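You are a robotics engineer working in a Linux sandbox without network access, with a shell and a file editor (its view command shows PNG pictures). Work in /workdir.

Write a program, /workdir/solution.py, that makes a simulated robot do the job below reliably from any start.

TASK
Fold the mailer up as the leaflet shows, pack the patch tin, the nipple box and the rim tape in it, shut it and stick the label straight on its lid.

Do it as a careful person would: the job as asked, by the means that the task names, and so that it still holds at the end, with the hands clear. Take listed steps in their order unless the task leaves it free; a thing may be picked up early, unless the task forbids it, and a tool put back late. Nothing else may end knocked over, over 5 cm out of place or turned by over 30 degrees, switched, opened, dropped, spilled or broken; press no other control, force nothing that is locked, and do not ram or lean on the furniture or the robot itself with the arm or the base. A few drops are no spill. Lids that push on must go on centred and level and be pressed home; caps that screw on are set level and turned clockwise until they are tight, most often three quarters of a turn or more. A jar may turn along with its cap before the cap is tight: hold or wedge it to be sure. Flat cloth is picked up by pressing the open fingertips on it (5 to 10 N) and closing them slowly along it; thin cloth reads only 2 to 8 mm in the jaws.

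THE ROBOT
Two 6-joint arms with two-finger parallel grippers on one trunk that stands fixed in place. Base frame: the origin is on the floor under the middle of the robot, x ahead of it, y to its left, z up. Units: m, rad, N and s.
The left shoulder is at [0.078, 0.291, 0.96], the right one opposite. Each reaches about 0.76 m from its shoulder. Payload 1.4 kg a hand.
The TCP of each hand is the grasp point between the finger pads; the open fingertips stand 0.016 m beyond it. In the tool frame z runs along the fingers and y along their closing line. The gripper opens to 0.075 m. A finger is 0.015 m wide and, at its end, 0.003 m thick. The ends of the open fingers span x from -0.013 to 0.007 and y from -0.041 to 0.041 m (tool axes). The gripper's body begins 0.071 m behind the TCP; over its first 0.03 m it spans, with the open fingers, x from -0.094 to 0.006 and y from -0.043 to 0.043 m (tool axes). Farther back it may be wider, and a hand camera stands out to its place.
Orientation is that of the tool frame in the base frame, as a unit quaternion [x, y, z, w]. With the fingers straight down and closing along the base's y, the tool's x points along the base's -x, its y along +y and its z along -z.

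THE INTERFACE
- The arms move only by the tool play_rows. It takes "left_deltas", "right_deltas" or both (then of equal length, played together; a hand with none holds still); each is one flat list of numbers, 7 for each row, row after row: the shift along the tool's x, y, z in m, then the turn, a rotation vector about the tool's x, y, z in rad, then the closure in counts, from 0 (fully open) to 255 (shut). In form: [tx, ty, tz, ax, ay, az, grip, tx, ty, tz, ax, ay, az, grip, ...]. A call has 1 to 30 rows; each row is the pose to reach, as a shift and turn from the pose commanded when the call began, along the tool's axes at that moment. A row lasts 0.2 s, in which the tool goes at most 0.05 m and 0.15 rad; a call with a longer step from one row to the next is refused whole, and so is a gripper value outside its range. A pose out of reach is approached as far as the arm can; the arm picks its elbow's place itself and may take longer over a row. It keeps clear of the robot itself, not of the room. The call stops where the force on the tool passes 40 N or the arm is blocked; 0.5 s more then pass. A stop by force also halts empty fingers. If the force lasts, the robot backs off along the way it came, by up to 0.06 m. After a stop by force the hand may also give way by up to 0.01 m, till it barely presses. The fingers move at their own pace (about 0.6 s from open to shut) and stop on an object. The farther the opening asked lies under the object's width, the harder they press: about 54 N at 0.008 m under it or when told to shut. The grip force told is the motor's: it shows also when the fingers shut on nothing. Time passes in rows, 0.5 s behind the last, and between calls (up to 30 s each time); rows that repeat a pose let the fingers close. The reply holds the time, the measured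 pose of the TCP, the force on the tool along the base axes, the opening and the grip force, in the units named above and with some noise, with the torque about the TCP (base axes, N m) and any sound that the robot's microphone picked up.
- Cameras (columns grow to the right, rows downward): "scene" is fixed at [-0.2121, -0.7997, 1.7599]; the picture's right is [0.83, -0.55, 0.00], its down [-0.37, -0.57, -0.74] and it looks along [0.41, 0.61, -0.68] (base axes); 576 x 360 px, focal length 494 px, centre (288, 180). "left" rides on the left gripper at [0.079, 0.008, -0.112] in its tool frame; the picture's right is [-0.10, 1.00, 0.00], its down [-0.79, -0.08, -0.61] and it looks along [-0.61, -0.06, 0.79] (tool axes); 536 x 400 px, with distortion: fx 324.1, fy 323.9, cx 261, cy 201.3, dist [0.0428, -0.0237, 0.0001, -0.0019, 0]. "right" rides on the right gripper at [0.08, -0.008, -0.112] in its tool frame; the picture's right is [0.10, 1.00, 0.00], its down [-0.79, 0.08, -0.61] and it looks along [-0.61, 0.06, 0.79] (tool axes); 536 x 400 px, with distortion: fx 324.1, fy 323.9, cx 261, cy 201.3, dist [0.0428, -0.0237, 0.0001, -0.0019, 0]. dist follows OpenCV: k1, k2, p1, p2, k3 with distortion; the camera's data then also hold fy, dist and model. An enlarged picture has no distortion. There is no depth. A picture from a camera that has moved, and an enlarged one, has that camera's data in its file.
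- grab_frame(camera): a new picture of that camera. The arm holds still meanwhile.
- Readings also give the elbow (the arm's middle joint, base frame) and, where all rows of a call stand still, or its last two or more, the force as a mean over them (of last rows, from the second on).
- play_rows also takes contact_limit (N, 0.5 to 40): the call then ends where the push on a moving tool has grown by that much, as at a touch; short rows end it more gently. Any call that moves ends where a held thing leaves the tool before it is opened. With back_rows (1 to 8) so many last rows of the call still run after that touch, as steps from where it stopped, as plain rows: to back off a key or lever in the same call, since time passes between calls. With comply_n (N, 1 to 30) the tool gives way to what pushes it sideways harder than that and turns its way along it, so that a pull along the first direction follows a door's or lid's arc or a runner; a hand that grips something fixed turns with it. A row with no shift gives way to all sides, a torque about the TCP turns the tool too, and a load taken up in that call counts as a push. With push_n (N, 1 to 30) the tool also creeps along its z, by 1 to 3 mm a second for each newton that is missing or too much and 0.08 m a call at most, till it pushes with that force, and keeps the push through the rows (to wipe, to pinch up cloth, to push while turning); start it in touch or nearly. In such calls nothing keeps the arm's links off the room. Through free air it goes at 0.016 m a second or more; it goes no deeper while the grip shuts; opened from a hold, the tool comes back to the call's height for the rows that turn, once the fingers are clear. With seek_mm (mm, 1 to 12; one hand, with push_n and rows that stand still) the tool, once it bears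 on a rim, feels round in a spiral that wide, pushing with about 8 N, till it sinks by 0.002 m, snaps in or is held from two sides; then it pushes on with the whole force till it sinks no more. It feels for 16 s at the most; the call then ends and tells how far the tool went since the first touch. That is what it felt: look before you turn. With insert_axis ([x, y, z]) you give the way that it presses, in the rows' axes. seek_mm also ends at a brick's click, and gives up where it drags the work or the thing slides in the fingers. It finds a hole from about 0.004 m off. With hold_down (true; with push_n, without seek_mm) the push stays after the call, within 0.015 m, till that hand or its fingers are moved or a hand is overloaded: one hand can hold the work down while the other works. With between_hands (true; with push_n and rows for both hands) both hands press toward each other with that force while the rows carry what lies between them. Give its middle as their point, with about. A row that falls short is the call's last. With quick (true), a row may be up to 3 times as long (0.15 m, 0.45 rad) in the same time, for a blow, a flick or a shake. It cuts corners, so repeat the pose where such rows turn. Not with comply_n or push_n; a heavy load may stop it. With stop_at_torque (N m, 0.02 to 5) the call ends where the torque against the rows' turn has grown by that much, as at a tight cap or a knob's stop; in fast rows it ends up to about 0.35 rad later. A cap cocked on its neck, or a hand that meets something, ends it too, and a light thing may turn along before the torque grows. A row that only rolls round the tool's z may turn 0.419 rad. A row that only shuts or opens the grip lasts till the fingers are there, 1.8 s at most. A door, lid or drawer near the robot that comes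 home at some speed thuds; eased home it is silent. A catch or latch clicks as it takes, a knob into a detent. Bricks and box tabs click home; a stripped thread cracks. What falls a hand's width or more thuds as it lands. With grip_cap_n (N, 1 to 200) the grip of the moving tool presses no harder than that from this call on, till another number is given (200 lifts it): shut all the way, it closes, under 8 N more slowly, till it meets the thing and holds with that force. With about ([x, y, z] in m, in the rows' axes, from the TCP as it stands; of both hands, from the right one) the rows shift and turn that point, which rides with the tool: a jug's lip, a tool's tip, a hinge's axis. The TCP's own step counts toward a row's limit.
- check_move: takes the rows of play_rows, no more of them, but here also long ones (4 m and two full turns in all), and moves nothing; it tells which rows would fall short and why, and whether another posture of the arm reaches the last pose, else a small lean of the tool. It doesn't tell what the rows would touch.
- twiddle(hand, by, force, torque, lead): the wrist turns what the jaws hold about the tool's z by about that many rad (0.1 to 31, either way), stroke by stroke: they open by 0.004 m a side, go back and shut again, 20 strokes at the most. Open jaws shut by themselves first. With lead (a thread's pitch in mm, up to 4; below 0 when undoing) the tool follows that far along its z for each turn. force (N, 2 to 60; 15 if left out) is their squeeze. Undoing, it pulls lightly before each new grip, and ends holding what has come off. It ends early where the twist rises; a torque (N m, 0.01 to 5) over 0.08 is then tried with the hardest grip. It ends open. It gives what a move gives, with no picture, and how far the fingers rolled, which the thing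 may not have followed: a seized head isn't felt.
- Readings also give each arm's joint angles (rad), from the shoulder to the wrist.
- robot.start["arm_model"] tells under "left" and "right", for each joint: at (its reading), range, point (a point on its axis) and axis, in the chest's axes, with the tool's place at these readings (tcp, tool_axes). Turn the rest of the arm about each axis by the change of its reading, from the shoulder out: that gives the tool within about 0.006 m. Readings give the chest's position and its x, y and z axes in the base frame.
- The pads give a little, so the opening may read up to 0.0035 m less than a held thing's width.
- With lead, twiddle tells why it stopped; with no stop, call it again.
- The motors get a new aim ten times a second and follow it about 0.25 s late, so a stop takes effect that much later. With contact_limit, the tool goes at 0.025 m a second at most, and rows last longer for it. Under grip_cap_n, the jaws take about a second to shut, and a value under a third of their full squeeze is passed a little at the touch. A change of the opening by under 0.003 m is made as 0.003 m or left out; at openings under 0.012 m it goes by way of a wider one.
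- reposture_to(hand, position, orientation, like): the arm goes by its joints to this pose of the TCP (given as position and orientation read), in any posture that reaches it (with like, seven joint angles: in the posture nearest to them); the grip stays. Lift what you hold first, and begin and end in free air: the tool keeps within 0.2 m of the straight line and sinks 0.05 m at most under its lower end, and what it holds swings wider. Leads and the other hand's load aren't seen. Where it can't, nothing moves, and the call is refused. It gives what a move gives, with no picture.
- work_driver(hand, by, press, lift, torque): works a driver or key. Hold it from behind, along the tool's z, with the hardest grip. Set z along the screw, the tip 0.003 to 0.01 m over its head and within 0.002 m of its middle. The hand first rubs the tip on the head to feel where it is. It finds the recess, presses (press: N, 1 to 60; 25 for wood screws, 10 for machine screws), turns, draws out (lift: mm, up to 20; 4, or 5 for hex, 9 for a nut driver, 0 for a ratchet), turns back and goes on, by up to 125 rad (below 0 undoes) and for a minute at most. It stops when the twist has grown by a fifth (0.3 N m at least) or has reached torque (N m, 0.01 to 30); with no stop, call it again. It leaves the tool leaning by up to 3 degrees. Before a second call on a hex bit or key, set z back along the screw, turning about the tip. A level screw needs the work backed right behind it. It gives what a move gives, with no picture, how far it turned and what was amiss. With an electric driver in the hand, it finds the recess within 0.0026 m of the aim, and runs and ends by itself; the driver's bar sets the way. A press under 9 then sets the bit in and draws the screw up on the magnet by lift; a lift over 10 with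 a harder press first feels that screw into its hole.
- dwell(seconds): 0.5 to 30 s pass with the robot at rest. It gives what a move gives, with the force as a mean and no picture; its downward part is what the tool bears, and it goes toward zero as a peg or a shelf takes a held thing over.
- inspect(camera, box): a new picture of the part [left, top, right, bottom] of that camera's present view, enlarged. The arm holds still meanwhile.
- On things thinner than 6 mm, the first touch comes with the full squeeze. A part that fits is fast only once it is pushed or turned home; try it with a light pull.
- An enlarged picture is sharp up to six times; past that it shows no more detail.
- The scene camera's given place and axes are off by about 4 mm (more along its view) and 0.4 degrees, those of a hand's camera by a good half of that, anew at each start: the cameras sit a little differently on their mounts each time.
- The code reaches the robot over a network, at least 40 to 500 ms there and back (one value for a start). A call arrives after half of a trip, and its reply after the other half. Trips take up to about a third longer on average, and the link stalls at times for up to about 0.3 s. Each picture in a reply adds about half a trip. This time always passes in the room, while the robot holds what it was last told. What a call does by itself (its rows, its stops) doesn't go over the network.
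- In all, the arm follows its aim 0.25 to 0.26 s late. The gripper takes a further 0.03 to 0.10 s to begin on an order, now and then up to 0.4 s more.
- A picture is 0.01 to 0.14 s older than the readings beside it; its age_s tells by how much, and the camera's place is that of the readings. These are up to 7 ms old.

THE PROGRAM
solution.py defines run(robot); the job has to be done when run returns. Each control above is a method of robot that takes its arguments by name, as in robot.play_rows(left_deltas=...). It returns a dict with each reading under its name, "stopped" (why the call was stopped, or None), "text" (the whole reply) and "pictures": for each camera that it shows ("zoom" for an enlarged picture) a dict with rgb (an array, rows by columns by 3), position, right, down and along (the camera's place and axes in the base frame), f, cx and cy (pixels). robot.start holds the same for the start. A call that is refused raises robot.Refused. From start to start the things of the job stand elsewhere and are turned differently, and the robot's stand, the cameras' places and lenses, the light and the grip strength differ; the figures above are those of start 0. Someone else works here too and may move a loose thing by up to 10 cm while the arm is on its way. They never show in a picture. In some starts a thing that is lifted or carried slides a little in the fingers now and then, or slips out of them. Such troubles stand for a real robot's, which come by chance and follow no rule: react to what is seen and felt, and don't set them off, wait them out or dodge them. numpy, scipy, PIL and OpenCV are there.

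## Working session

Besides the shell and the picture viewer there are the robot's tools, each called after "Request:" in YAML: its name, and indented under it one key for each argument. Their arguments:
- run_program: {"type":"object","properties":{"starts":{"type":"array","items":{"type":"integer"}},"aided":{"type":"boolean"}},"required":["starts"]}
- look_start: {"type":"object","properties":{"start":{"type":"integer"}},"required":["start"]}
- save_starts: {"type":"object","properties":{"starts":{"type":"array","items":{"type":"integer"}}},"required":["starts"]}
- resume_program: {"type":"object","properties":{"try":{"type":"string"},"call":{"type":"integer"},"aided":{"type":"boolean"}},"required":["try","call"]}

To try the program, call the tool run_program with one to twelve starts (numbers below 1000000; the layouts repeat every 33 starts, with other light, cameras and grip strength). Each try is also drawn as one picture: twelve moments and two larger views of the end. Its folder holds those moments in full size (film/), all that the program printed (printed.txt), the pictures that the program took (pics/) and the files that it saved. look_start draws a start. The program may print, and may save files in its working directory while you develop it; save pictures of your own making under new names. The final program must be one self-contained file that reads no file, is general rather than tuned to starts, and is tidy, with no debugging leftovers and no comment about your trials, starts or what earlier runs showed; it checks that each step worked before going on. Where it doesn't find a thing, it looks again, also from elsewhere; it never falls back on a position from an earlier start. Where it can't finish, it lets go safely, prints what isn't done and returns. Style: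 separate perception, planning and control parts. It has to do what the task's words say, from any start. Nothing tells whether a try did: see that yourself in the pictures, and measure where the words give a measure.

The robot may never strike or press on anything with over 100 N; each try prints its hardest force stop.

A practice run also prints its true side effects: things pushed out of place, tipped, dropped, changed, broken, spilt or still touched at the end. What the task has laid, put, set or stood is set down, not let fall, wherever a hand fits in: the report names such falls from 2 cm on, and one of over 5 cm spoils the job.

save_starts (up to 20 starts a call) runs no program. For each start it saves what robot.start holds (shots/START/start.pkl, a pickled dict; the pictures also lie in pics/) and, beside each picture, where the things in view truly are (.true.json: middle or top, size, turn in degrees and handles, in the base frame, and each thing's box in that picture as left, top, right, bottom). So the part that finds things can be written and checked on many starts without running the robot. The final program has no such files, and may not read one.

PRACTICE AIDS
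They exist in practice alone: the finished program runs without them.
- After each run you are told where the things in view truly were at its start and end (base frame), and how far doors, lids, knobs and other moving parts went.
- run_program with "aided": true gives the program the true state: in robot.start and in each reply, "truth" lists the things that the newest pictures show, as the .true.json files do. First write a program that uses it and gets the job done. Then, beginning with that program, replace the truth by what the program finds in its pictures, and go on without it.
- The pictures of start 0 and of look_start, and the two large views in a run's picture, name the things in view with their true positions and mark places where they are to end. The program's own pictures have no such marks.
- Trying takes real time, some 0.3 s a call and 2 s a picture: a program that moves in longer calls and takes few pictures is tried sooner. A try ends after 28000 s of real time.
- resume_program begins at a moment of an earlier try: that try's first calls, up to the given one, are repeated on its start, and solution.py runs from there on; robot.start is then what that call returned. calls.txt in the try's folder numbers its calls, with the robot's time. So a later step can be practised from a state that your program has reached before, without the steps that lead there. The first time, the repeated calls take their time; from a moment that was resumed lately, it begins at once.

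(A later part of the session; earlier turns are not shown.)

```bash
cd /workdir && cat p/i_strokes.py | sed -n 1,330p
```

```text
class Strokes:
    """Candidates for one piece of work by one hand: the same stations, each with its stage of the work,
    the opening and the mailer's shape there, but with other hand poses."""

    def __init__(self, touched, cost=0.0):
        self.touched, self.cost = touched, cost
        self.stations = []

    def add(self, stage, T, opening, shape):
        self.stations.append((stage, T, opening, shape))

    def clearances(self, space, arm, other, floor):
        """Each candidate's least clearance; one that falls under the floor is not followed further."""
        least = np.where(self.cost + np.zeros(len(self.stations[0][1])) < 1, 1.0, -1.0)
        for _, T, opening, shape in self.stations[::4] + self.stations[2::4] + self.stations[1::2]:
            alive = least > floor
            least[~alive] -= 0.001
            if alive.any():
                touched, card = shape.parted(self.touched)
                points = np.vstack([space.fixed(), card[card[:, 2] > space.table + 0.005]])
                least[alive] = np.minimum(least[alive], space.margin(arm, T[alive], opening, points, touched, other))
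        return least


class Stroke:
    """The candidate that was picked."""

    def __init__(self, arm, strokes, index, room, worth):
        self.arm, self.room, self.worth, self.panel, self.hold = arm, room, worth, strokes.touched[0], None
        self.stages, poses, self.openings, self.shapes = zip(*strokes.stations)
        self.poses = np.array([T[index] for T in poses])

    def __getitem__(self, stage):
        return self.poses[[name == stage for name in self.stages]]

    def shapes_in(self, stage):
        return [shape for name, shape in zip(self.stages, self.shapes) if name == stage]

    def opening(self, stage):
        return self.openings[self.stages.index(stage)]

    def swept(self, *stages):
        """Points that the arm passes, in these stages or in all."""
        stations = zip(self.stages, self.arm.solve(self.poses), self.openings)
        return thinned(np.vstack([arm_points(self.arm, q, opening) for name, q, opening in stations if name in (stages or [name])]), 0.02)


def search(space, arm, make, bounds, other=None):
    """The stroke with the most room for its cost that `make` gives for values within the bounds.
    `other` are the points that the other arm takes up, if it is at work."""
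    low, high = np.array(bounds, float).T
    x, floor = RANDOM.uniform(low, high, (700, len(low))), -0.004
    for spread in (0.12, 0.06, 0.03, 0.0):
        strokes = make(*x.T)
        room = strokes.clearances(space, arm, other, floor)
        worth = np.minimum(room, 0.016) - strokes.cost + np.minimum(room - 0.006, 0) * 3
        order = np.argsort(-worth)
        stroke, floor = Stroke(arm, strokes, order[0], room[order[0]], worth[order[0]]), max(floor, min(room[order[:6]].min() - 0.002, 0.006))
        stroke.x, stroke.strokes, stroke.index = x[order[0]], strokes, order[0]  # dev
        if room.max() < -0.045:
            break
        x = x[np.tile(order[:6], 20)]
        x[6:] = np.clip(x[6:] + spread * (high - low) * RANDOM.normal(size=x[6:].shape), low, high)
    return stroke


def course(mailer, *changes, step=12):
    """The shapes on the mailer's way through the changes of its angles."""
    shapes = [mailer]
    for change in changes:
        start = shapes[-1]
        count = int(np.ceil(max(abs(value - start[name]) for name, value in change.items()) / step))
        shapes += [start.bent({name: start[name] + (value - start[name]) * k / count for name, value in change.items()})
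                   for k in range(1, count + 1)]
    return shapes


def thinned(points, cell):
    return points[np.unique(np.round(points / cell).astype(int), axis=0, return_index=True)[1]]


def clasp(x, z, slant, flip):
    """The tool in a panel's frame, with the tips at (x, z) on both faces; it comes in over the free end,
    slanted toward the panel's z by so many degrees. The sign of `flip` tells which way round it is."""
    back = vec(cosd(slant), 0, sind(slant))
    R = axes(-back, np.where(flip < 0, -1, 1)[..., None] * np.cross(back, EY))
    return pose(vec(x, 0, z) - R @ TIP, R)


def prod(x, y, tilt, aside, z, slant, flip):
    """The tool in a crease's frame, closing across the crease. A point at the fingers' ends, `aside` of their middle,
    is at (x, y, z), and the tool stands like a panel that is folded by `tilt`."""
    return shift(x, y, 0) @ turn(EZ, tilt) @ shift(5.5 * MM * np.abs(sind(slant)), -aside, 0) @ clasp(0, z, slant, flip)


def tilted(mailer, right, back, roll):
    """Tool orientations that lean by so many degrees to the mailer's right and back."""
    return mailer.T[:3, :3] @ leaning(np.hypot(right, back), np.degrees(np.arctan2(back, right)), roll)


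def free_edge(name):
    return 69 * MM if kind(name) == "inner" else PANELS[name].length


def pinches(mailer, name, lift, z, slant, flip):
    """One fingertip stands by the crease of a lying panel, the other at its free edge, and the hand rolls over the first."""
    length = free_edge(name) * cosd(mailer[name])
    span = min(OPEN, length + 3 * MM)
    level, C = 90 - np.degrees(CARD / span), mailer.crease(name)
    strokes = Strokes([name], np.abs(slant) * 0.0004 + np.abs(z) * 0.02 + (name == "front") * (np.abs(z) < 0.026))
    stations = [("in", 0.006, 0.02 + free_edge(name) * sind(mailer[name] + 12), 0), ("down", 0.006, 0, 0), ("down", 0, 0, 0)]
    stations += [("roll", 0, 0, roll) for roll in np.linspace(0, lift, 5)] + [("out", 0.006, 0.04, lift)]
    for stage, x, y, roll in stations:
        T = C @ prod(length - span + x, CARD / 2 + y, level + roll, span / 2, z, slant, flip)
        strokes.add(stage, T, span, mailer.bent({name: mailer[name] + roll}))
    return strokes


def turnings(mailer, name, ahead, there, back, along, slant, flip, depth=0.022):
    """The jaws go over a panel's cut edge (so far along it), shut, lead the card through the shapes `there` and `back`,
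    and leave. They come in turned `ahead` of the panel, so that its edge lies on one finger and its face under the other."""
    index = np.flatnonzero((RIM_PANEL == list(PANELS).index(name)) & (RIM_CREASE < 0))
    index = index[(along * (len(index) - 1)).astype(int)]
    rim, outward, way = RIM_POINT[index][:, [0, 2]], RIM_OUTWARD[index][:, [0, 2]], vec(cosd(slant), sind(slant))
    tips = rim - depth * way
    pad = [tips + up * way + across * way[:, ::-1] * [1, -1] for up in (-0.004, 0.6 * depth) for across in (-0.008, 0.008)]
    good = (dot(way, outward) > 0.45) & inside(PANELS[name].shape, np.array(pad)).all(0) & (tips[:, 0] > 0.018)
    strokes, grip, edge = Strokes([name], 1.0 * ~good), clasp(*tips.T, slant, flip), rim[:, 0]
    opening = 0.018 + depth * np.tan(np.radians(abs(ahead))) if ahead else 0.03
    T = mailer.frame(name) @ shift(edge) @ turn(EZ, ahead) @ shift(-edge, (edge - tips[:, 0]) * np.tan(np.radians(ahead)) / 2) @ grip
    strokes.add("in", T @ shift(z=-depth - 0.015), opening, mailer)
    strokes.add("over", T, opening, mailer)
    for stage, shape in [("there", shape) for shape in there] + [("back", shape) for shape in back]:
        T = shape.frame(name) @ grip
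        strokes.add(stage, T, CARD, shape)
    strokes.add("open", T, 0.036, shape)
    strokes.add("out", T @ shift(z=-depth - 0.015), 0.036, shape)
    return strokes


def against(F, outline, T, opening=0.0):
    """The poses T, shifted square to a panel till a finger just touches its outer face;
    also the fingers' points in the panel's frame, with a height of -1 where they are beside it."""
    up, side, share = grid(np.arange(0, 0.06, 0.004), SIDES, (0, 0.5, 1))
    across = side * (opening / 2 + 0.003 + np.maximum(0.17 * up, 0.33 * up - 0.0045))
    local = apply(inv(F) @ T, vec(0.0065 - share * (0.011 + up), across, TIP[2] - up))
    local[..., 1] = np.where(inside(outline, local[..., [0, 2]]), local[..., 1], -1)
    depth = np.maximum(local[..., 1].max(-1), -0.003) + CARD / 2
    return pose(-depth[:, None] * F[..., :3, 1]) @ T, local - (depth[:, None, None] - CARD / 2) * EY


def sweeps(shapes, name, reaches, z, *leans, foot=None):
    """The shut fingers go behind a panel, push on its outer face through the shapes and let it spring back.
    The leans are the tool's (to the right, to the back, roll) at first, and their change on the way. Where it leans over
    the panel, the fingers bear on the free edge. Where the panel stands on a wall that could give way, they slide down
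    to that wall's `foot`, which draws the wall shut."""
    first, change, length = np.array(leans[:3]), np.array(leans[3:]), PANELS[name].length
    strokes = Strokes([name], norm(change.T) * 0.00003 + (name == "front") * ((np.abs(z) < 0.026) + np.abs(first[0]) * 0.00005))
    stations = [("there", *pair) for pair in zip(np.linspace(0, 1, len(shapes)), shapes)]
    stations += [("back", *station[1:]) for station in stations[-2::-1] if station[2][name] > sprung(shapes[-1][name]) - 22]
    for stage, share, shape in stations:
        F, R, reach = shape.frame(name), tilted(shape, *(first + share * change)), np.interp(share, (0, 0.6, 1), reaches)
        back = -R[..., 2] @ F[:3, :3]
        ahead = np.degrees(np.arctan2(back[:, 1], back[:, 0])).clip(0) * (foot is None)
        strokes.cost = strokes.cost + 0.00003 * ahead + (ahead > 70)
        if foot is not None:
            height = np.interp(shape[name], (0, 65, 125), (0.012, 0.02, 0.004)) if stage == "there" else 0.005
            z = foot - np.sign(foot) * (height + np.abs(R[:, 2, :2]) @ [0.0055, 0.003])
        F = F @ shift(length) @ turn(EZ, ahead) @ shift(-length)
        T, fingers = against(F, PANELS[name].shape, pose(place(F, vec(reach, 0, z)) - R @ TIP, R))
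        if foot is not None and stage == "there":
            above = np.abs(fingers[..., 2] - z[:, None])
            lever = np.where(fingers[..., 1] > -0.002 - 0.1 * above, above / fingers[..., 0].clip(0.005), 0).max(1)
            strokes.cost = strokes.cost + 0.02 * (lever * max(-cosd(shape[name]), 0.4) - 0.25).clip(0)
        if not share:
            under = pose(-0.009 * F[:, :3, 1]) @ T
            strokes.cost = strokes.cost + 2 * (TABLE + 0.005 - apply(under, np.vstack(hand_parts(0.0)[:2]))[..., 2].min(-1)).clip(0)
            strokes.add("in", pose((length - reach + 0.012) * F[:, :3, 0]) @ under, 0.0, shape)
            strokes.add("under", under, 0.0, shape)
        strokes.add(stage, T, 0.0, shape)
    return strokes


def rolled(side, outer, over):
    """The angles of a side wall whose top and inner wall are bent over by so much together."""
    return {("outer", side): outer, ("top", side): over / 2, ("inner", side): over / 2}


def tipped(mailer, side, angle=7):
    """The mailer raised at one side, about the other side's lower edge."""
    edge = shift(-side * PANELS["base"].length)
    changes = {("outer", -side): max(angle, mailer["outer", -side]), ("outer", side): -3}
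    return mailer.bent(changes, mailer.T @ edge @ turn(EY, -side * angle) @ inv(edge))


def outer_face(mailer, C, name, reach):
    """Where a panel's outer face is, so far from its crease, in the cross-section that a crease's frame C has."""
    return place(inv(C) @ mailer.frame(name), [reach, -CARD / 2, 0])[:2]


def rolls(mailer, side, whole, low, z, slant, flip):
    """The shut fingers go under the side panel and raise it by its inner wall. On the way they open, so that the outer finger
    takes the outer wall over. In a whole roll the inner one then bends the inner wall down, and both close the two walls on
    each other. A side panel that lies on the table is first raised by tipping the mailer."""
    name, C = ("inner", side), mailer.crease(("outer", side))
    cost = np.abs(slant) * 0.0001 + np.abs(z) * 0.05 + (low - 40) * 0.0004
    strokes = Strokes([name] + [(part, side) for part in ("top", "outer", "front ear", "back ear")], cost)
    raised, bent = mailer["outer", side], min(mailer["top", side] + mailer[name], 115)

    def add(stage, corner, tilt, opening, shape, thickness=0.0):
        strokes.add(stage, C @ prod(*corner, tilt, opening / 2 + thickness, z, slant, flip), opening, shape)

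    def face(shape, reach):
        return outer_face(shape, C, name, reach)

    def span(shape, corner, tilt):
        """The opening at which the outer finger meets the outer wall, if the wall is between the jaws."""
        wall = np.array([outer_face(shape, C, ("outer", side), reach) for reach in np.arange(0.074, 0, -0.002)]) - corner
        within = wall @ vec(cosd(tilt), sind(tilt)) > 0
        return (wall @ vec(sind(tilt), -cosd(tilt)))[within].max() if within.sum() > 4 else OPEN

    if raised < 25:
        start = tipped(mailer, side) if face(mailer, free_edge(name))[1] < 0.025 else mailer
        edge = face(start, free_edge(name))
        add("in", (edge[0] + 0.012, 0.008), 52, 0.0, start, 0.003)
        add("under", (edge[0] - 0.3 * edge[1] - 0.012, 0.008), 52, 0.0, start, 0.003)
    for outer, over in ((14, 8), (22, 20), (33, 32), (48, 40), (64, 46), (80, 56), (88, 76)):
        over = max(over, bent)
        shape, share = mailer.bent(rolled(side, outer, over)), np.interp(outer, (22, 48), (0, 1))
        tilt, way = 52 + share * (low - 52), max(outer + over, 62)
        corner = face(shape, free_edge(name)) - 0.036 * vec(cosd(way), sind(way))
        opening = min(0.07 * share, span(shape, corner, tilt))
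        if outer > min(raised, 80) - 13:
            if not strokes.stations:
                opening = min(0.07 * share, opening + 0.015)
                add("in", corner + 0.045 * vec(cosd(tilt), sind(tilt)), tilt, opening, mailer)
            add("lift" if outer < 20 else "over", corner, tilt, opening, shape, 0.003 * (way < 135))
    if not whole:
        for _, T, opening, shape in strokes.stations[-2:-6:-1]:
            strokes.add("out", T, opening, shape)
        strokes.add("out", T @ shift(z=-0.04), opening, mailer.bent(rolled(side, 50, 40)))
        return strokes
    for over, reach, tilt in ((95, 0.035, 54), (115, 0.037, 64), (135, 0.042, 72), (147, 0.051, 82), (154, 0.06, 89), (178, 0.05, 90)):
        shape = mailer.bent(rolled(side, 90, max(over, bent)))
        corner = face(shape, reach)
        add("bend" if over < 170 else "high", corner, tilt, (CARD / 2 - corner[0]) / sind(tilt), shape)
    add("home", face(shape, 0.06), 90, 0.01, shape)
    add("clear", (-0.02, 0.09), 90, 0.03, shape)
    add("top", (-0.005, 0.075), 90, 0.0, shape)
    add("out", (-0.005, 0.12), 90, 0.0, shape)
    return strokes


def crimps(mailer, name, z, slant, flip, angle=160):
    """The open jaws come from the side, behind a wing. One finger pushes it forward and over, till the other stands
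    behind the lid; then they close the wing on the lid as far as the angle."""
    C, strokes = mailer.crease(name), Strokes([name, "lid", "flap"], np.abs(z) * 0.1)
    for fold in [mailer[name] - 12] + [fold for fold in (60, 82, 104, 124, 143, angle) if fold > mailer[name]]:
        x, y = outer_face(mailer.bent({name: fold}), C, name, 0.043)
        opening = y + CARD / 2 + np.interp(fold, (40, 104, 130), (0.025, 0.007, 0))
        T = C @ prod(x, y, 0, opening / 2 + 0.003 * (fold < 90), z, slant, flip)
        if not strokes.stations:
            strokes.add("in", T @ shift(z=-0.04), opening, mailer)
        strokes.add("over", T, opening, mailer.bent({name: max(fold, mailer[name])}))
    strokes.add("out", T @ shift(z=-0.085), 0.058, mailer.bent({name: sprung(angle) - 3}))
    return strokes


def tucks(mailer, z, slant, flip):
    """One fingertip leads the creased flap down and the lid with it, till the other comes to bear on the lid. Together they
    take the flap in behind the front wall. Then the first lets go and the second pushes the lid shut."""
    C, strokes = mailer.crease("lid"), Strokes(["lid", "flap"], np.abs(z) * 0.2 + np.abs(slant) * 0.0002)
    for lid, flap, tilt in ((0, 0, 0), (12, 68, 0), (20, 84, 0), (27, 100, -3), (33, 117, -5), (49, 117, 11), (65, 117, 27)):
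        shape = mailer.bent({"lid": max(lid, mailer["lid"]), "flap": max(flap, mailer["flap"])})
        corner, normal = outer_face(shape, C, "flap", 0.04), vec(-sind(shape["lid"]), cosd(shape["lid"]))
        tilt += max(0, shape["lid"] - max(lid, 30))
        opening = min(0.06, (normal @ corner + CARD / 2) / cosd(shape["lid"] - tilt) + 0.0004 * (117 - flap))
        T = C @ prod(*corner, tilt, opening / 2, z, slant, flip)
        if not lid:
            strokes.add("in", shift(z=0.03) @ T, opening, mailer)
        strokes.add("over" if flap < 100 else "pinch", T, opening, shape)
    reach = (corner + opening * vec(sind(tilt), -cosd(tilt))) @ vec(cosd(lid), sind(lid))
    for lid, flap, tilt, opening in ((67, 104, 14, 0.054), (70, 102, 5, 0.068), (80, 96, 0, 0.068), (90, 90, 0, 0.068)):
        shape = mailer.bent({"lid": lid, "flap": flap})
        T = C @ prod(*outer_face(shape, C, "lid", reach), tilt, -opening / 2, z, slant, flip)
        strokes.add("shut", T, opening, shape)
    strokes.add("out", shift(z=0.04) @ T, opening, shape)
    return strokes


def carries(mailer, spare, goal, spins, spin, along, slant, lean, tilt):
    """The jaws take a spare across its sides, turned by one of the `spins` from its x, and set it down at the goal, where they
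    close along x and the hand leans toward -y. They may lean aside as they take it, and tilt it on an edge as they set it down."""
    spin = spin if spare.round else np.array(spins)[(spin / 360 * len(spins)).astype(int) % len(spins)]
    width = np.where(spin % 180 == 0, *spare.size[:2])
    R = axes(vec(0, sind(slant), -cosd(slant)), -EY)
    height = 0.004 + 0.0055 * sind(slant) + width / 2 * np.abs(sind(lean))
    grip, wide = shift(z=height) @ pose(vec(0, along, 0) - R @ TIP, R), min(OPEN, spare.size[1 if spins == (90, 270) else 0] + 0.018)
    pick = spare.T @ turn(EZ, spin) @ shift(z=height) @ turn(EY, lean) @ shift(z=-height) @ grip
    edge = shift(np.sign(tilt) * width / 2)
    down = goal @ edge @ turn(EY, tilt) @ inv(edge) @ grip
    nudge, rise = pose(spare.nudge * goal[:3, 1]), shift(z=0.095)
    strokes = Strokes([None], 0.0003 * np.abs(lean) + 0.00015 * np.abs(tilt) + 0.2 * np.abs(along) + 0.0003 * (slant - 35).clip(0))
    for stage, T, opening in (("in", shift(z=0.045) @ pick, wide), ("pick", pick, wide), ("lift", rise @ pick, width.max()),
                              ("above", pose(-0.04 * goal[:3, 1]) @ rise @ down, width.max()), ("down", rise @ nudge @ down, width.max()),
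                              ("down", shift(z=0.05) @ nudge @ down, width.max()), ("down", shift(z=0.004) @ nudge @ down, width.max()),
                              ("set", down, width.max() + 0.005), ("out", rise @ down, width.max() + 0.005)):
        strokes.add(stage, T, opening, mailer)
    return strokes


def labellings(mailer, label, side, way, across, deep, tilt, roll, laid_tilt, laid_roll, flip):
    """The jaws take a corner of the label that stands out over the feeder's lip, coming from its front turned by `way` to
    its side, and peel it off across its width. They lay it on the lid, far edge first, and keep the corner raised."""
    back = vec(side * sind(way), -cosd(way), 0)
    R = axes(-back, np.where(flip < 0, -1, 1)[..., None] * np.cross(back, EZ))
    grip, goal = pose(vec(side * (THIRD[0] - across), deep - THIRD[1], 0) - R @ TIP, R), label_place(mailer)
    depth = np.minimum(across / sind(way).clip(0.01), deep / cosd(way).clip(0.01))
    strokes = Strokes([None], 0.6 * (0.014 - depth).clip(0) + 0.00005 * (tilt + roll + laid_roll) + 0.00015 * laid_tilt)
    T = label @ bent_corner(side, roll, tilt) @ grip
    under = place(inv(label) @ T, TIP)[:, 2] - 0.02 * cosd(tilt) * cosd(roll)
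    strokes.cost = strokes.cost + (under + 0.004).clip(0)
    strokes.add("in", pose(0.03 * back @ label[:3, :3].T) @ T, 0.04, mailer)
    for opening in (0.04, 0.02, 0.0):
        strokes.add("take", T, opening, mailer)
    for share, rise in ((0.5, 0.001), (1, 0.003), (1, 0.04), (1, 0.08)):
        strokes.add("peel", shift(z=rise) @ label @ bent_corner(side, roll + share * (32 - roll).clip(0), tilt) @ grip, 0.0, mailer)
    for rows, rise in ((2, 0.05), (2, 0.012), (2, 0), (1, 0), (0, 0)):
```

```bash
cd /workdir && cat p/i_strokes.py | sed -n 330,620p
```

```text
    for rows, rise in ((2, 0.05), (2, 0.012), (2, 0), (1, 0), (0, 0)):
        corner = bent_corner(side, laid_roll, laid_tilt)
        far = rows * vec(-side * THIRD[0], THIRD[1], 0)
        T = shift(z=rise) @ goal @ pose(far - place(pose(R=corner[:, :3, :3]), far)) @ corner @ grip
        strokes.add("above" if rise else "lay", T, 0.0, mailer)
    strokes.add("open", T, 0.008, mailer)
    strokes.add("out", T @ shift(z=-0.035), 0.008, mailer)
    return strokes


def taps(mailer, label, spots, opening, way, slant, flip):
    """Both fingertips come down on the label on the lid, either side of each of these spots on it."""
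    strokes = Strokes(["lid", "flap", "front", "back"] + [(part, side) for part in ("wing", "top", "inner", "outer") for side in SIDES], np.abs(slant) * 0.0002)
    for x, y in spots:
        T = label @ shift(x, y) @ turn(EZ, way) @ turn(EX, 90) @ prod(0, 0, 90, 0, 0, slant, flip)
        strokes.add("in", shift(z=0.02) @ T, opening, mailer)
        strokes.add("down", T, opening, mailer)
    return strokes


def grips(mailer, wall, shapes, z, slant, flip):
    """The jaws take the front wall or a finished side wall from above and keep it through the shapes."""
    single = wall == "front"
    touched = [wall] if single else [(part, wall[1]) for part in ("outer", "top", "inner", "front ear", "back ear")]
    strokes = Strokes(touched, np.abs(slant) * 0.0001 + ((np.abs(z) < 0.028) if single else (np.abs(z) > 0.04)))
    grip = shift(y=0 if single else PANELS["top", 1].length / 2) @ clasp(0.048, z, slant, flip)
    strokes.add("in", mailer.frame(wall) @ shift(0.04) @ grip, 0.036, mailer)
    strokes.add("over", mailer.frame(wall) @ grip, 0.036, mailer)
    for shape in shapes:
        strokes.add("there", shape.frame(wall) @ grip, 0.01, shape)
    strokes.add("out", shape.frame(wall) @ shift(0.04) @ grip, 0.036, shape)
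    return strokes


def presses(shapes, x, y, way, slant, flip, opening=0.07):
    """Both open fingertips come down on card that lies flat, either side of (x, y), and stay on it through the shapes."""
    lying = [name for name in PANELS if all(abs(shape[crease]) < 3 for shape in shapes for crease in lineage(name))]
    spot = shift(x, y, CARD / 2) @ turn(EZ, way)
    soles = apply(spot, grid((-0.045, -0.033, 0.033, 0.045), (-0.012, 0.012), [0]).T)
    borne = np.any([inside(PANELS[name].shape, apply(inv(PANELS[name].flat), soles)[..., [0, 2]]) for name in lying], 0).all(1)
    local = spot @ turn(EX, 90) @ prod(0, 0, 90, 0, 0, slant, flip)
    strokes = Strokes(["base"], ~borne + 0.03 * np.hypot(x, y) + np.abs(slant) * 0.0002)
    strokes.add("in", shift(z=0.04) @ shapes[0].T @ local, opening, shapes[0])
    for shape in shapes:
        strokes.add("down", shape.T @ local, opening, shape)
    return strokes


def holds(shapes, line, x, y, *rest):
    """Presses that keep the mailer in place; the nearer to the line of a push (a point and a way), the better."""
    strokes = presses(shapes, x, y, *rest)
    if line:
        strokes.cost = strokes.cost + 0.1 * np.abs(np.cross(vec(x, y, 0) - line[0], line[1])[:, 2])
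    return strokes


class Slide:
    """Plans how the mailer slides over the table between the things. A place is (x, y, heading)."""

    def __init__(self, mailer, space):
        self.things = cKDTree(space.fixed())
        self.shape = thinned(mailer.bent({}, np.eye(4)).points(), 0.02)
        self.start, self.height = np.r_[mailer.T[:2, 3], heading(mailer.T)], mailer.T[2, 3]
        self.nearest = space.front + (0.045 if mailer["front"] > 60 else 0.06)

    def poses(self, places):
        return shift(places[..., 0], places[..., 1], self.height) @ turn(EZ, places[..., 2])

    def lack(self, places, points, wanted=0.02):
        """How much clearance points in the mailer's frame lack at each place."""
        return (wanted - self.things.query(apply(self.poses(places), points), distance_upper_bound=wanted)[0].min(-1, initial=1)).clip(0)

    def places(self, wish, hands):
        """Free places, those nearest to the wish first; `hands` are the points that the hands will pass at the wished one."""
        places = wish + grid(np.arange(-3, 8) * 0.015, np.arange(-9, 10) * 0.02, np.arange(-7, 8) * 4).T
        places, hands = places[places[:, 0] > self.nearest], apply(inv(self.poses(wish)), hands[hands[:, 2] < self.height + 0.13])
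        cost = (((places - wish) / [0.02, 0.04, 8]) ** 2).sum(1) + (self.lack(places, self.shape) / 0.006) ** 4
        return places[np.argsort(cost + (self.lack(places, hands) / 0.004) ** 2)]

    def way(self, goal):
        """Poses from the start to the goal."""
        vias = (self.start + goal) / 2 + grid(np.arange(-3, 4) * 0.02, np.arange(-4, 5) * 0.02, np.arange(-2, 3) * 12).T
        ways = np.concatenate([np.linspace(self.start, vias, 6, False, axis=1), np.linspace(vias, goal, 7, axis=1)], 1)
        length = norm(np.diff(ways, axis=1) * [1, 1, 0.004]).sum(1)
        return self.poses(ways[np.argmin(length + 1000 * (self.lack(ways, self.shape) ** 2).mean(1) + (vias[:, 0] < self.nearest))])


def first(results):
    return next((result for result in results if result), None)


FLIP = (-1, 1)
BACK_EARS, FRONT_EARS = ([(name, -side) for side in SIDES] for name in ("back ear", "front ear"))


class Planner:
    """Finds a stroke for each piece of work on a given mailer; None where there is none."""

    def __init__(self, space, arms):
        self.space, self.arms, self.need = space, arms, 0.004

    def own(self, name):
        """The arm on a side panel's side, or both for a panel in the middle."""
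        return self.arms if isinstance(name, str) else [arm for arm in self.arms if arm.sign == -name[1]]

    def alone(self, makers, bounds, arms=None, other=None):
        found = [search(self.space, arm, make, bounds, other) for make in makers for arm in arms or self.arms]
        return max((stroke for stroke in found if stroke.room > self.need), key=lambda stroke: stroke.worth, default=None)

    def with_hold(self, makers, bounds, arms, pushes=False):
        """A stroke, and in its `hold` a press by the other hand that keeps the mailer in place meanwhile."""
        found = []
        for stroke in filter(None, (self.alone(makers, bounds, [arm]) for arm in arms)):
            tips = place(inv(stroke.shapes[0].T) @ stroke.poses, TIP)
            line = (tips[2], unit((tips[2] - tips[1]) * [1, 1, 0])) if pushes else None
            stroke.hold = self.alone([partial(holds, stroke.shapes[::3], line)], [(-0.19, 0.19), (-0.06, 0.12), (0, 180), (-45, 45), FLIP],
                                     [arm for arm in self.arms if arm is not stroke.arm], stroke.swept())
            found += [stroke] if stroke.hold else []
        return max(found, key=lambda stroke: stroke.worth + stroke.hold.worth, default=None)

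    def shove(self, mailer, way):
        return self.alone([partial(presses, [mailer.bent({}, T) for T in way])], [(-0.04, 0.04), (-0.015, 0.015), (0, 180), (-45, 45), FLIP])

    def pinch(self, mailer, name):
        half = 0.065 if name == "front" else 0.008 if kind(name) == "inner" else 0.012
        return first(self.alone([partial(pinches, mailer, name, lift)], [(-half, half), (-most, most), FLIP], self.own(name))
                     for most, lift in ((10, 55), (10, 45), (20, 45)))

    def front_sweep(self, mailer):
        return self.with_hold([partial(sweeps, course(mailer, {"front": 134}, {"front": 158}), "front", (0.06, 0.052, 0.054))],
                              [(-0.06, 0.06), (-25, 25), (-35, 0), (-180, 180), (0, 0), (-10, 25), (0, 0)], self.arms, True)

    def leads(self, mailer, name, ways):
        """Each way is an angle ahead and the changes there and back."""
        makers = []
        for ahead, there, back in ways:
            shapes = course(mailer.bent({name: mailer[name] + ahead}), *there)
            makers.append(partial(turnings, mailer, name, ahead, shapes, course(shapes[-1], *back)))
        return self.alone(makers, [(0, 1), (-100, 100), FLIP], self.own(name))

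    def carry(self, mailer, way):
        """Slides the mailer along by its front wall."""
        shapes = [mailer.bent({"front": 90}, T) for T in way]
        return self.alone([partial(turnings, mailer, "front", 0, shapes, shapes[-1:])], [(0, 1), (-45, 45), FLIP])

    def back_lift(self, mailer, ear):
        """Leads the back wall up by its ear."""
        return first(self.leads(mailer, ear, [(20, [{"back": top, ear: last}], [{"back": 0.5 * top - 3}]) for last in (35, 55)])
                     for top in (100, 90, 80, 70) if 0.5 * top > mailer["back"] + 7)

    def back_fold(self, mailer, ear, tops=(148, 122, 108)):
        """Leads the back wall on, as far past upright as may be; its ear is bent straight so that it passes over the side panel."""
        def ways(top):
            there = [{"back": 95, ear: 5}, {"back": top, ear: 50 - 0.47 * top}]
            return [(ahead, there, [{"back": sprung(top) - 3, ear: 0}]) for ahead in (-min(20, mailer[ear]), 0)]

        return first(self.leads(mailer, ear, ways(top)) for top in tops if sprung(top) > mailer["back"] + 15)

    def back_raise(self, mailer, ear):
        return (mailer["back"] > 28 and self.back_fold(mailer, ear)) or self.back_lift(mailer, ear)

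    def front_start(self, mailer):
        """The pinch of the front wall, if the sweep can follow it."""
        return self.front_sweep(mailer.bent({"front": 25})) and self.pinch(mailer, "front")

    def back_start(self, mailer):
        """The pinch of a back ear by which the back wall can then be raised and folded."""
        return first(self.back_fold(mailer.bent({"back": 42, ear: 29}), ear, [148]) and self.back_lift(mailer.bent({ear: 21}), ear)
                     and self.pinch(mailer, ear) for ear in BACK_EARS)

    def ear_sweep(self, mailer, ear):
        low = min(PANELS[ear].low, PANELS[ear].high, key=lambda z: place(mailer.frame(ear), z * EZ)[2])
        shapes, side = course(mailer, {ear: 65}, {ear: 145, PANELS[ear].parent: 89}), ear[1]
        return self.with_hold([partial(sweeps, shapes, ear, (0.04, 0.036, 0.042), foot=low + np.sign(low) * 0.0035)],
                              [(0, 0), sorted((0, 50 * side)), (-45, 30), (-180, 180), sorted((-45 * side, 20 * side)), (-50, 30), (-90, 90)],
                              self.own(ear))

    def roll(self, mailer, side):
        """The roll of a side wall. Its top only comes down over the ears if front and back wall are upright, so the other hand
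        holds the finished side wall or else the wall that leans out more. Under an upright wall's ear a lying side panel would
        stick; to raise that, the front wall is held leaning out, and the panel is only raised if the back wall leans."""
        lying = mailer["outer", side] < 25
        wall = ("outer", -side) if mailer["inner", -side] > 80 else "front" if lying or mailer["front"] < mailer["back"] else "back"
        start = mailer.bent({wall: 82 if lying and wall == "front" else 91})
        shapes = [start, tipped(start, side) if lying else start, mailer.bent({wall: 91, **rolled(side, 90, 180)})]
        makers = [partial(rolls, start, side, not lying or mailer["back"] > 84, low) for low in (44, 52)]
        return self.paired(partial(self.alone, makers, [(-0.03, 0.03), (-40, 40), FLIP], self.own(("outer", side))),
                           partial(self.wall_hold, mailer, wall, -side, shapes))

    def wall_hold(self, mailer, wall, side, shapes, other):
        """A hold on a wall by the hand at this side; it takes the back wall by its ear."""
        ear = "back ear", side
        make, bounds = ((partial(turnings, mailer, ear, 0, shapes, shapes[-1:]), [(0, 1), (-130, 130), FLIP]) if wall == "back" else
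                        (partial(grips, mailer, wall, shapes), [(-0.07, 0.07), (-45, 45), FLIP]))
        return self.alone([make], bounds, self.own(ear), other)

    @staticmethod
    def paired(work, hold):
        """A stroke and its hold, each found with the other in mind."""
        found = []
        for holding in (hold(), None):
            stroke = work(holding and holding.swept("there"))
            if stroke:
                stroke.hold = hold(stroke.swept())
                found += [stroke] if stroke.hold else []
        return max(found, key=lambda stroke: stroke.worth + stroke.hold.worth, default=None)

    def braced(self, mailer, work, arm):
        """The stroke that `work` finds for an arm, while the other hand holds the finished box by a wall."""
        helper, = (other for other in self.arms if other is not arm)
        walls = [partial(grips, mailer, wall, [mailer.bent({wall: 90})]) for wall in ("front", ("outer", -helper.sign))]
        return self.paired(partial(work, [arm]), partial(self.alone, walls, [(-0.07, 0.07), (-50, 50), FLIP], [helper]))

    def wing_fold(self, mailer, wing):
        shapes = course(mailer, {wing: 96})
        make = partial(turnings, mailer, wing, 0, shapes, course(shapes[-1], {wing: 52}))
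        return self.braced(mailer, partial(self.alone, [make], [(0, 1), (-100, 100), FLIP]), *self.own(wing))

    def crimp(self, mailer, wing):
        work = partial(self.alone, [partial(crimps, mailer, wing)], [(-0.015, 0.015), (-60, 60), FLIP])
        return self.braced(mailer, work, *self.own(wing))

    def flap_fold(self, mailer):
        """The lid is leaned back meanwhile, so that the wrist can follow."""
        shapes = course(mailer, {"flap": 106, "lid": -20})
        make = partial(turnings, mailer, "flap", 0, shapes, course(shapes[-1], {"flap": 58, "lid": 0}))
        return first(self.braced(mailer, partial(self.alone, [make], [(0, 1), (-75, 75), FLIP]), arm) for arm in self.arms)

    def tuck(self, mailer):
        return self.alone([partial(tucks, mailer)], [(-0.03, 0.03), (-35, 35), FLIP])

    def last_tuck(self, mailer, label):
        """The tuck, if the label can be put on after it."""
        stroke = self.tuck(mailer)
        return stroke and self.labelling(mailer.bent(SHUT), label) and stroke

    def without(self, *names):
        """A planner that does not mind these things."""
        space = Space(self.space.table)
        space.things = {name: points for name, points in self.space.things.items() if name not in names}
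        planner = Planner(space, self.arms)
        planner.need = self.need
        return planner

    def move_spare(self, mailer, spare, goal, spins):
        bounds = [(0, 360), (0, 0) if spare.round else (-0.008, 0.008), (0, 55), (-12, 12), (-13, 13)]
        arms = [arm for arm in self.arms if arm.sign * spare.T[1, 3] > -0.15]
        return self.without(spare.name).alone([partial(carries, mailer, spare, goal, spins)], bounds, arms)

    def pack(self, mailer, spare):
        """The lid gives way easily, so the hand may graze it."""
        return self.move_spare(mailer.bent({"lid": mailer["lid"] - 7}), spare, mailer.T @ spare.slot, (spare.spin, spare.spin + 180))

    def turn_spare(self, mailer, spare, later):
        """Sets a spare down on a free spot from which it can be packed once the mailer is at the later place."""
        foot = min((arm.linkage.foot for arm in self.arms), key=lambda foot: norm(foot - spare.T[:3, 3]))
        things = cKDTree(np.vstack([self.without(spare.name).space.fixed(), mailer.points(), later.points()])[:, :2])
        spots = grid(np.arange(0.27, 0.5, 0.015), np.arange(-0.48, 0.49, 0.015), [spare.T[2, 3]]).T
        spots = thinned(spots[things.query(spots[:, :2])[0] > 0.05], 0.06)
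        for spot in spots[np.argsort(np.abs(norm((spots - foot)[:, :2]) - 0.34) + 0.3 * norm(spots - spare.T[:3, 3]))[:6]]:
            for angle in (0, 35, -35, 70, -70):
                moved_spare = copy.copy(spare)
                moved_spare.T = pose(spot, axes(EZ, spot - foot)) @ turn(EZ, angle + 90 - spare.spin)
                stroke = self.pack(later, moved_spare) and first(
                    self.move_spare(mailer, spare, moved_spare.T @ turn(EZ, spin), (spin % 180, spin % 180 + 180)) for spin in (90, 270, 0, 180))
                if stroke:
                    return stroke
        raise NoRoom(f"the hands cannot get at the {spare.name}")

    def labelling(self, mailer, label):
        """Taking and laying the label; its hold is the other hand's press on the laid label's far side."""
        bounds = [(0, 90), (0.011, 0.02), (0.006, 0.016), (0, 50), (0, 40), (0, 55), (0, 40), FLIP]
        for side in (-1, 1):
            stroke = self.alone([partial(labellings, mailer, label, side)], bounds)
            if stroke:
                make = partial(taps, mailer, label_place(mailer), [(-side * THIRD[0], 0)], 0.012)
                helper = [arm for arm in self.arms if arm is not stroke.arm]
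                stroke.side, stroke.hold = side, self.alone([make], [(50, 130), (-50, 50), FLIP], helper, stroke.swept("open", "out"))
                if stroke.hold:
                    return stroke
        return None

    def rubbing(self, mailer, label):
        """Taps all over the laid label, from its middle row outward."""
        spots = grid(np.array([0, 1, -1]) * THIRD[1], np.array(SIDES) * THIRD[0] / 2).T[:, ::-1]
        return self.alone([partial(taps, mailer, label, spots, 0.03)], [(0, 0), (-50, 50), FLIP])
```

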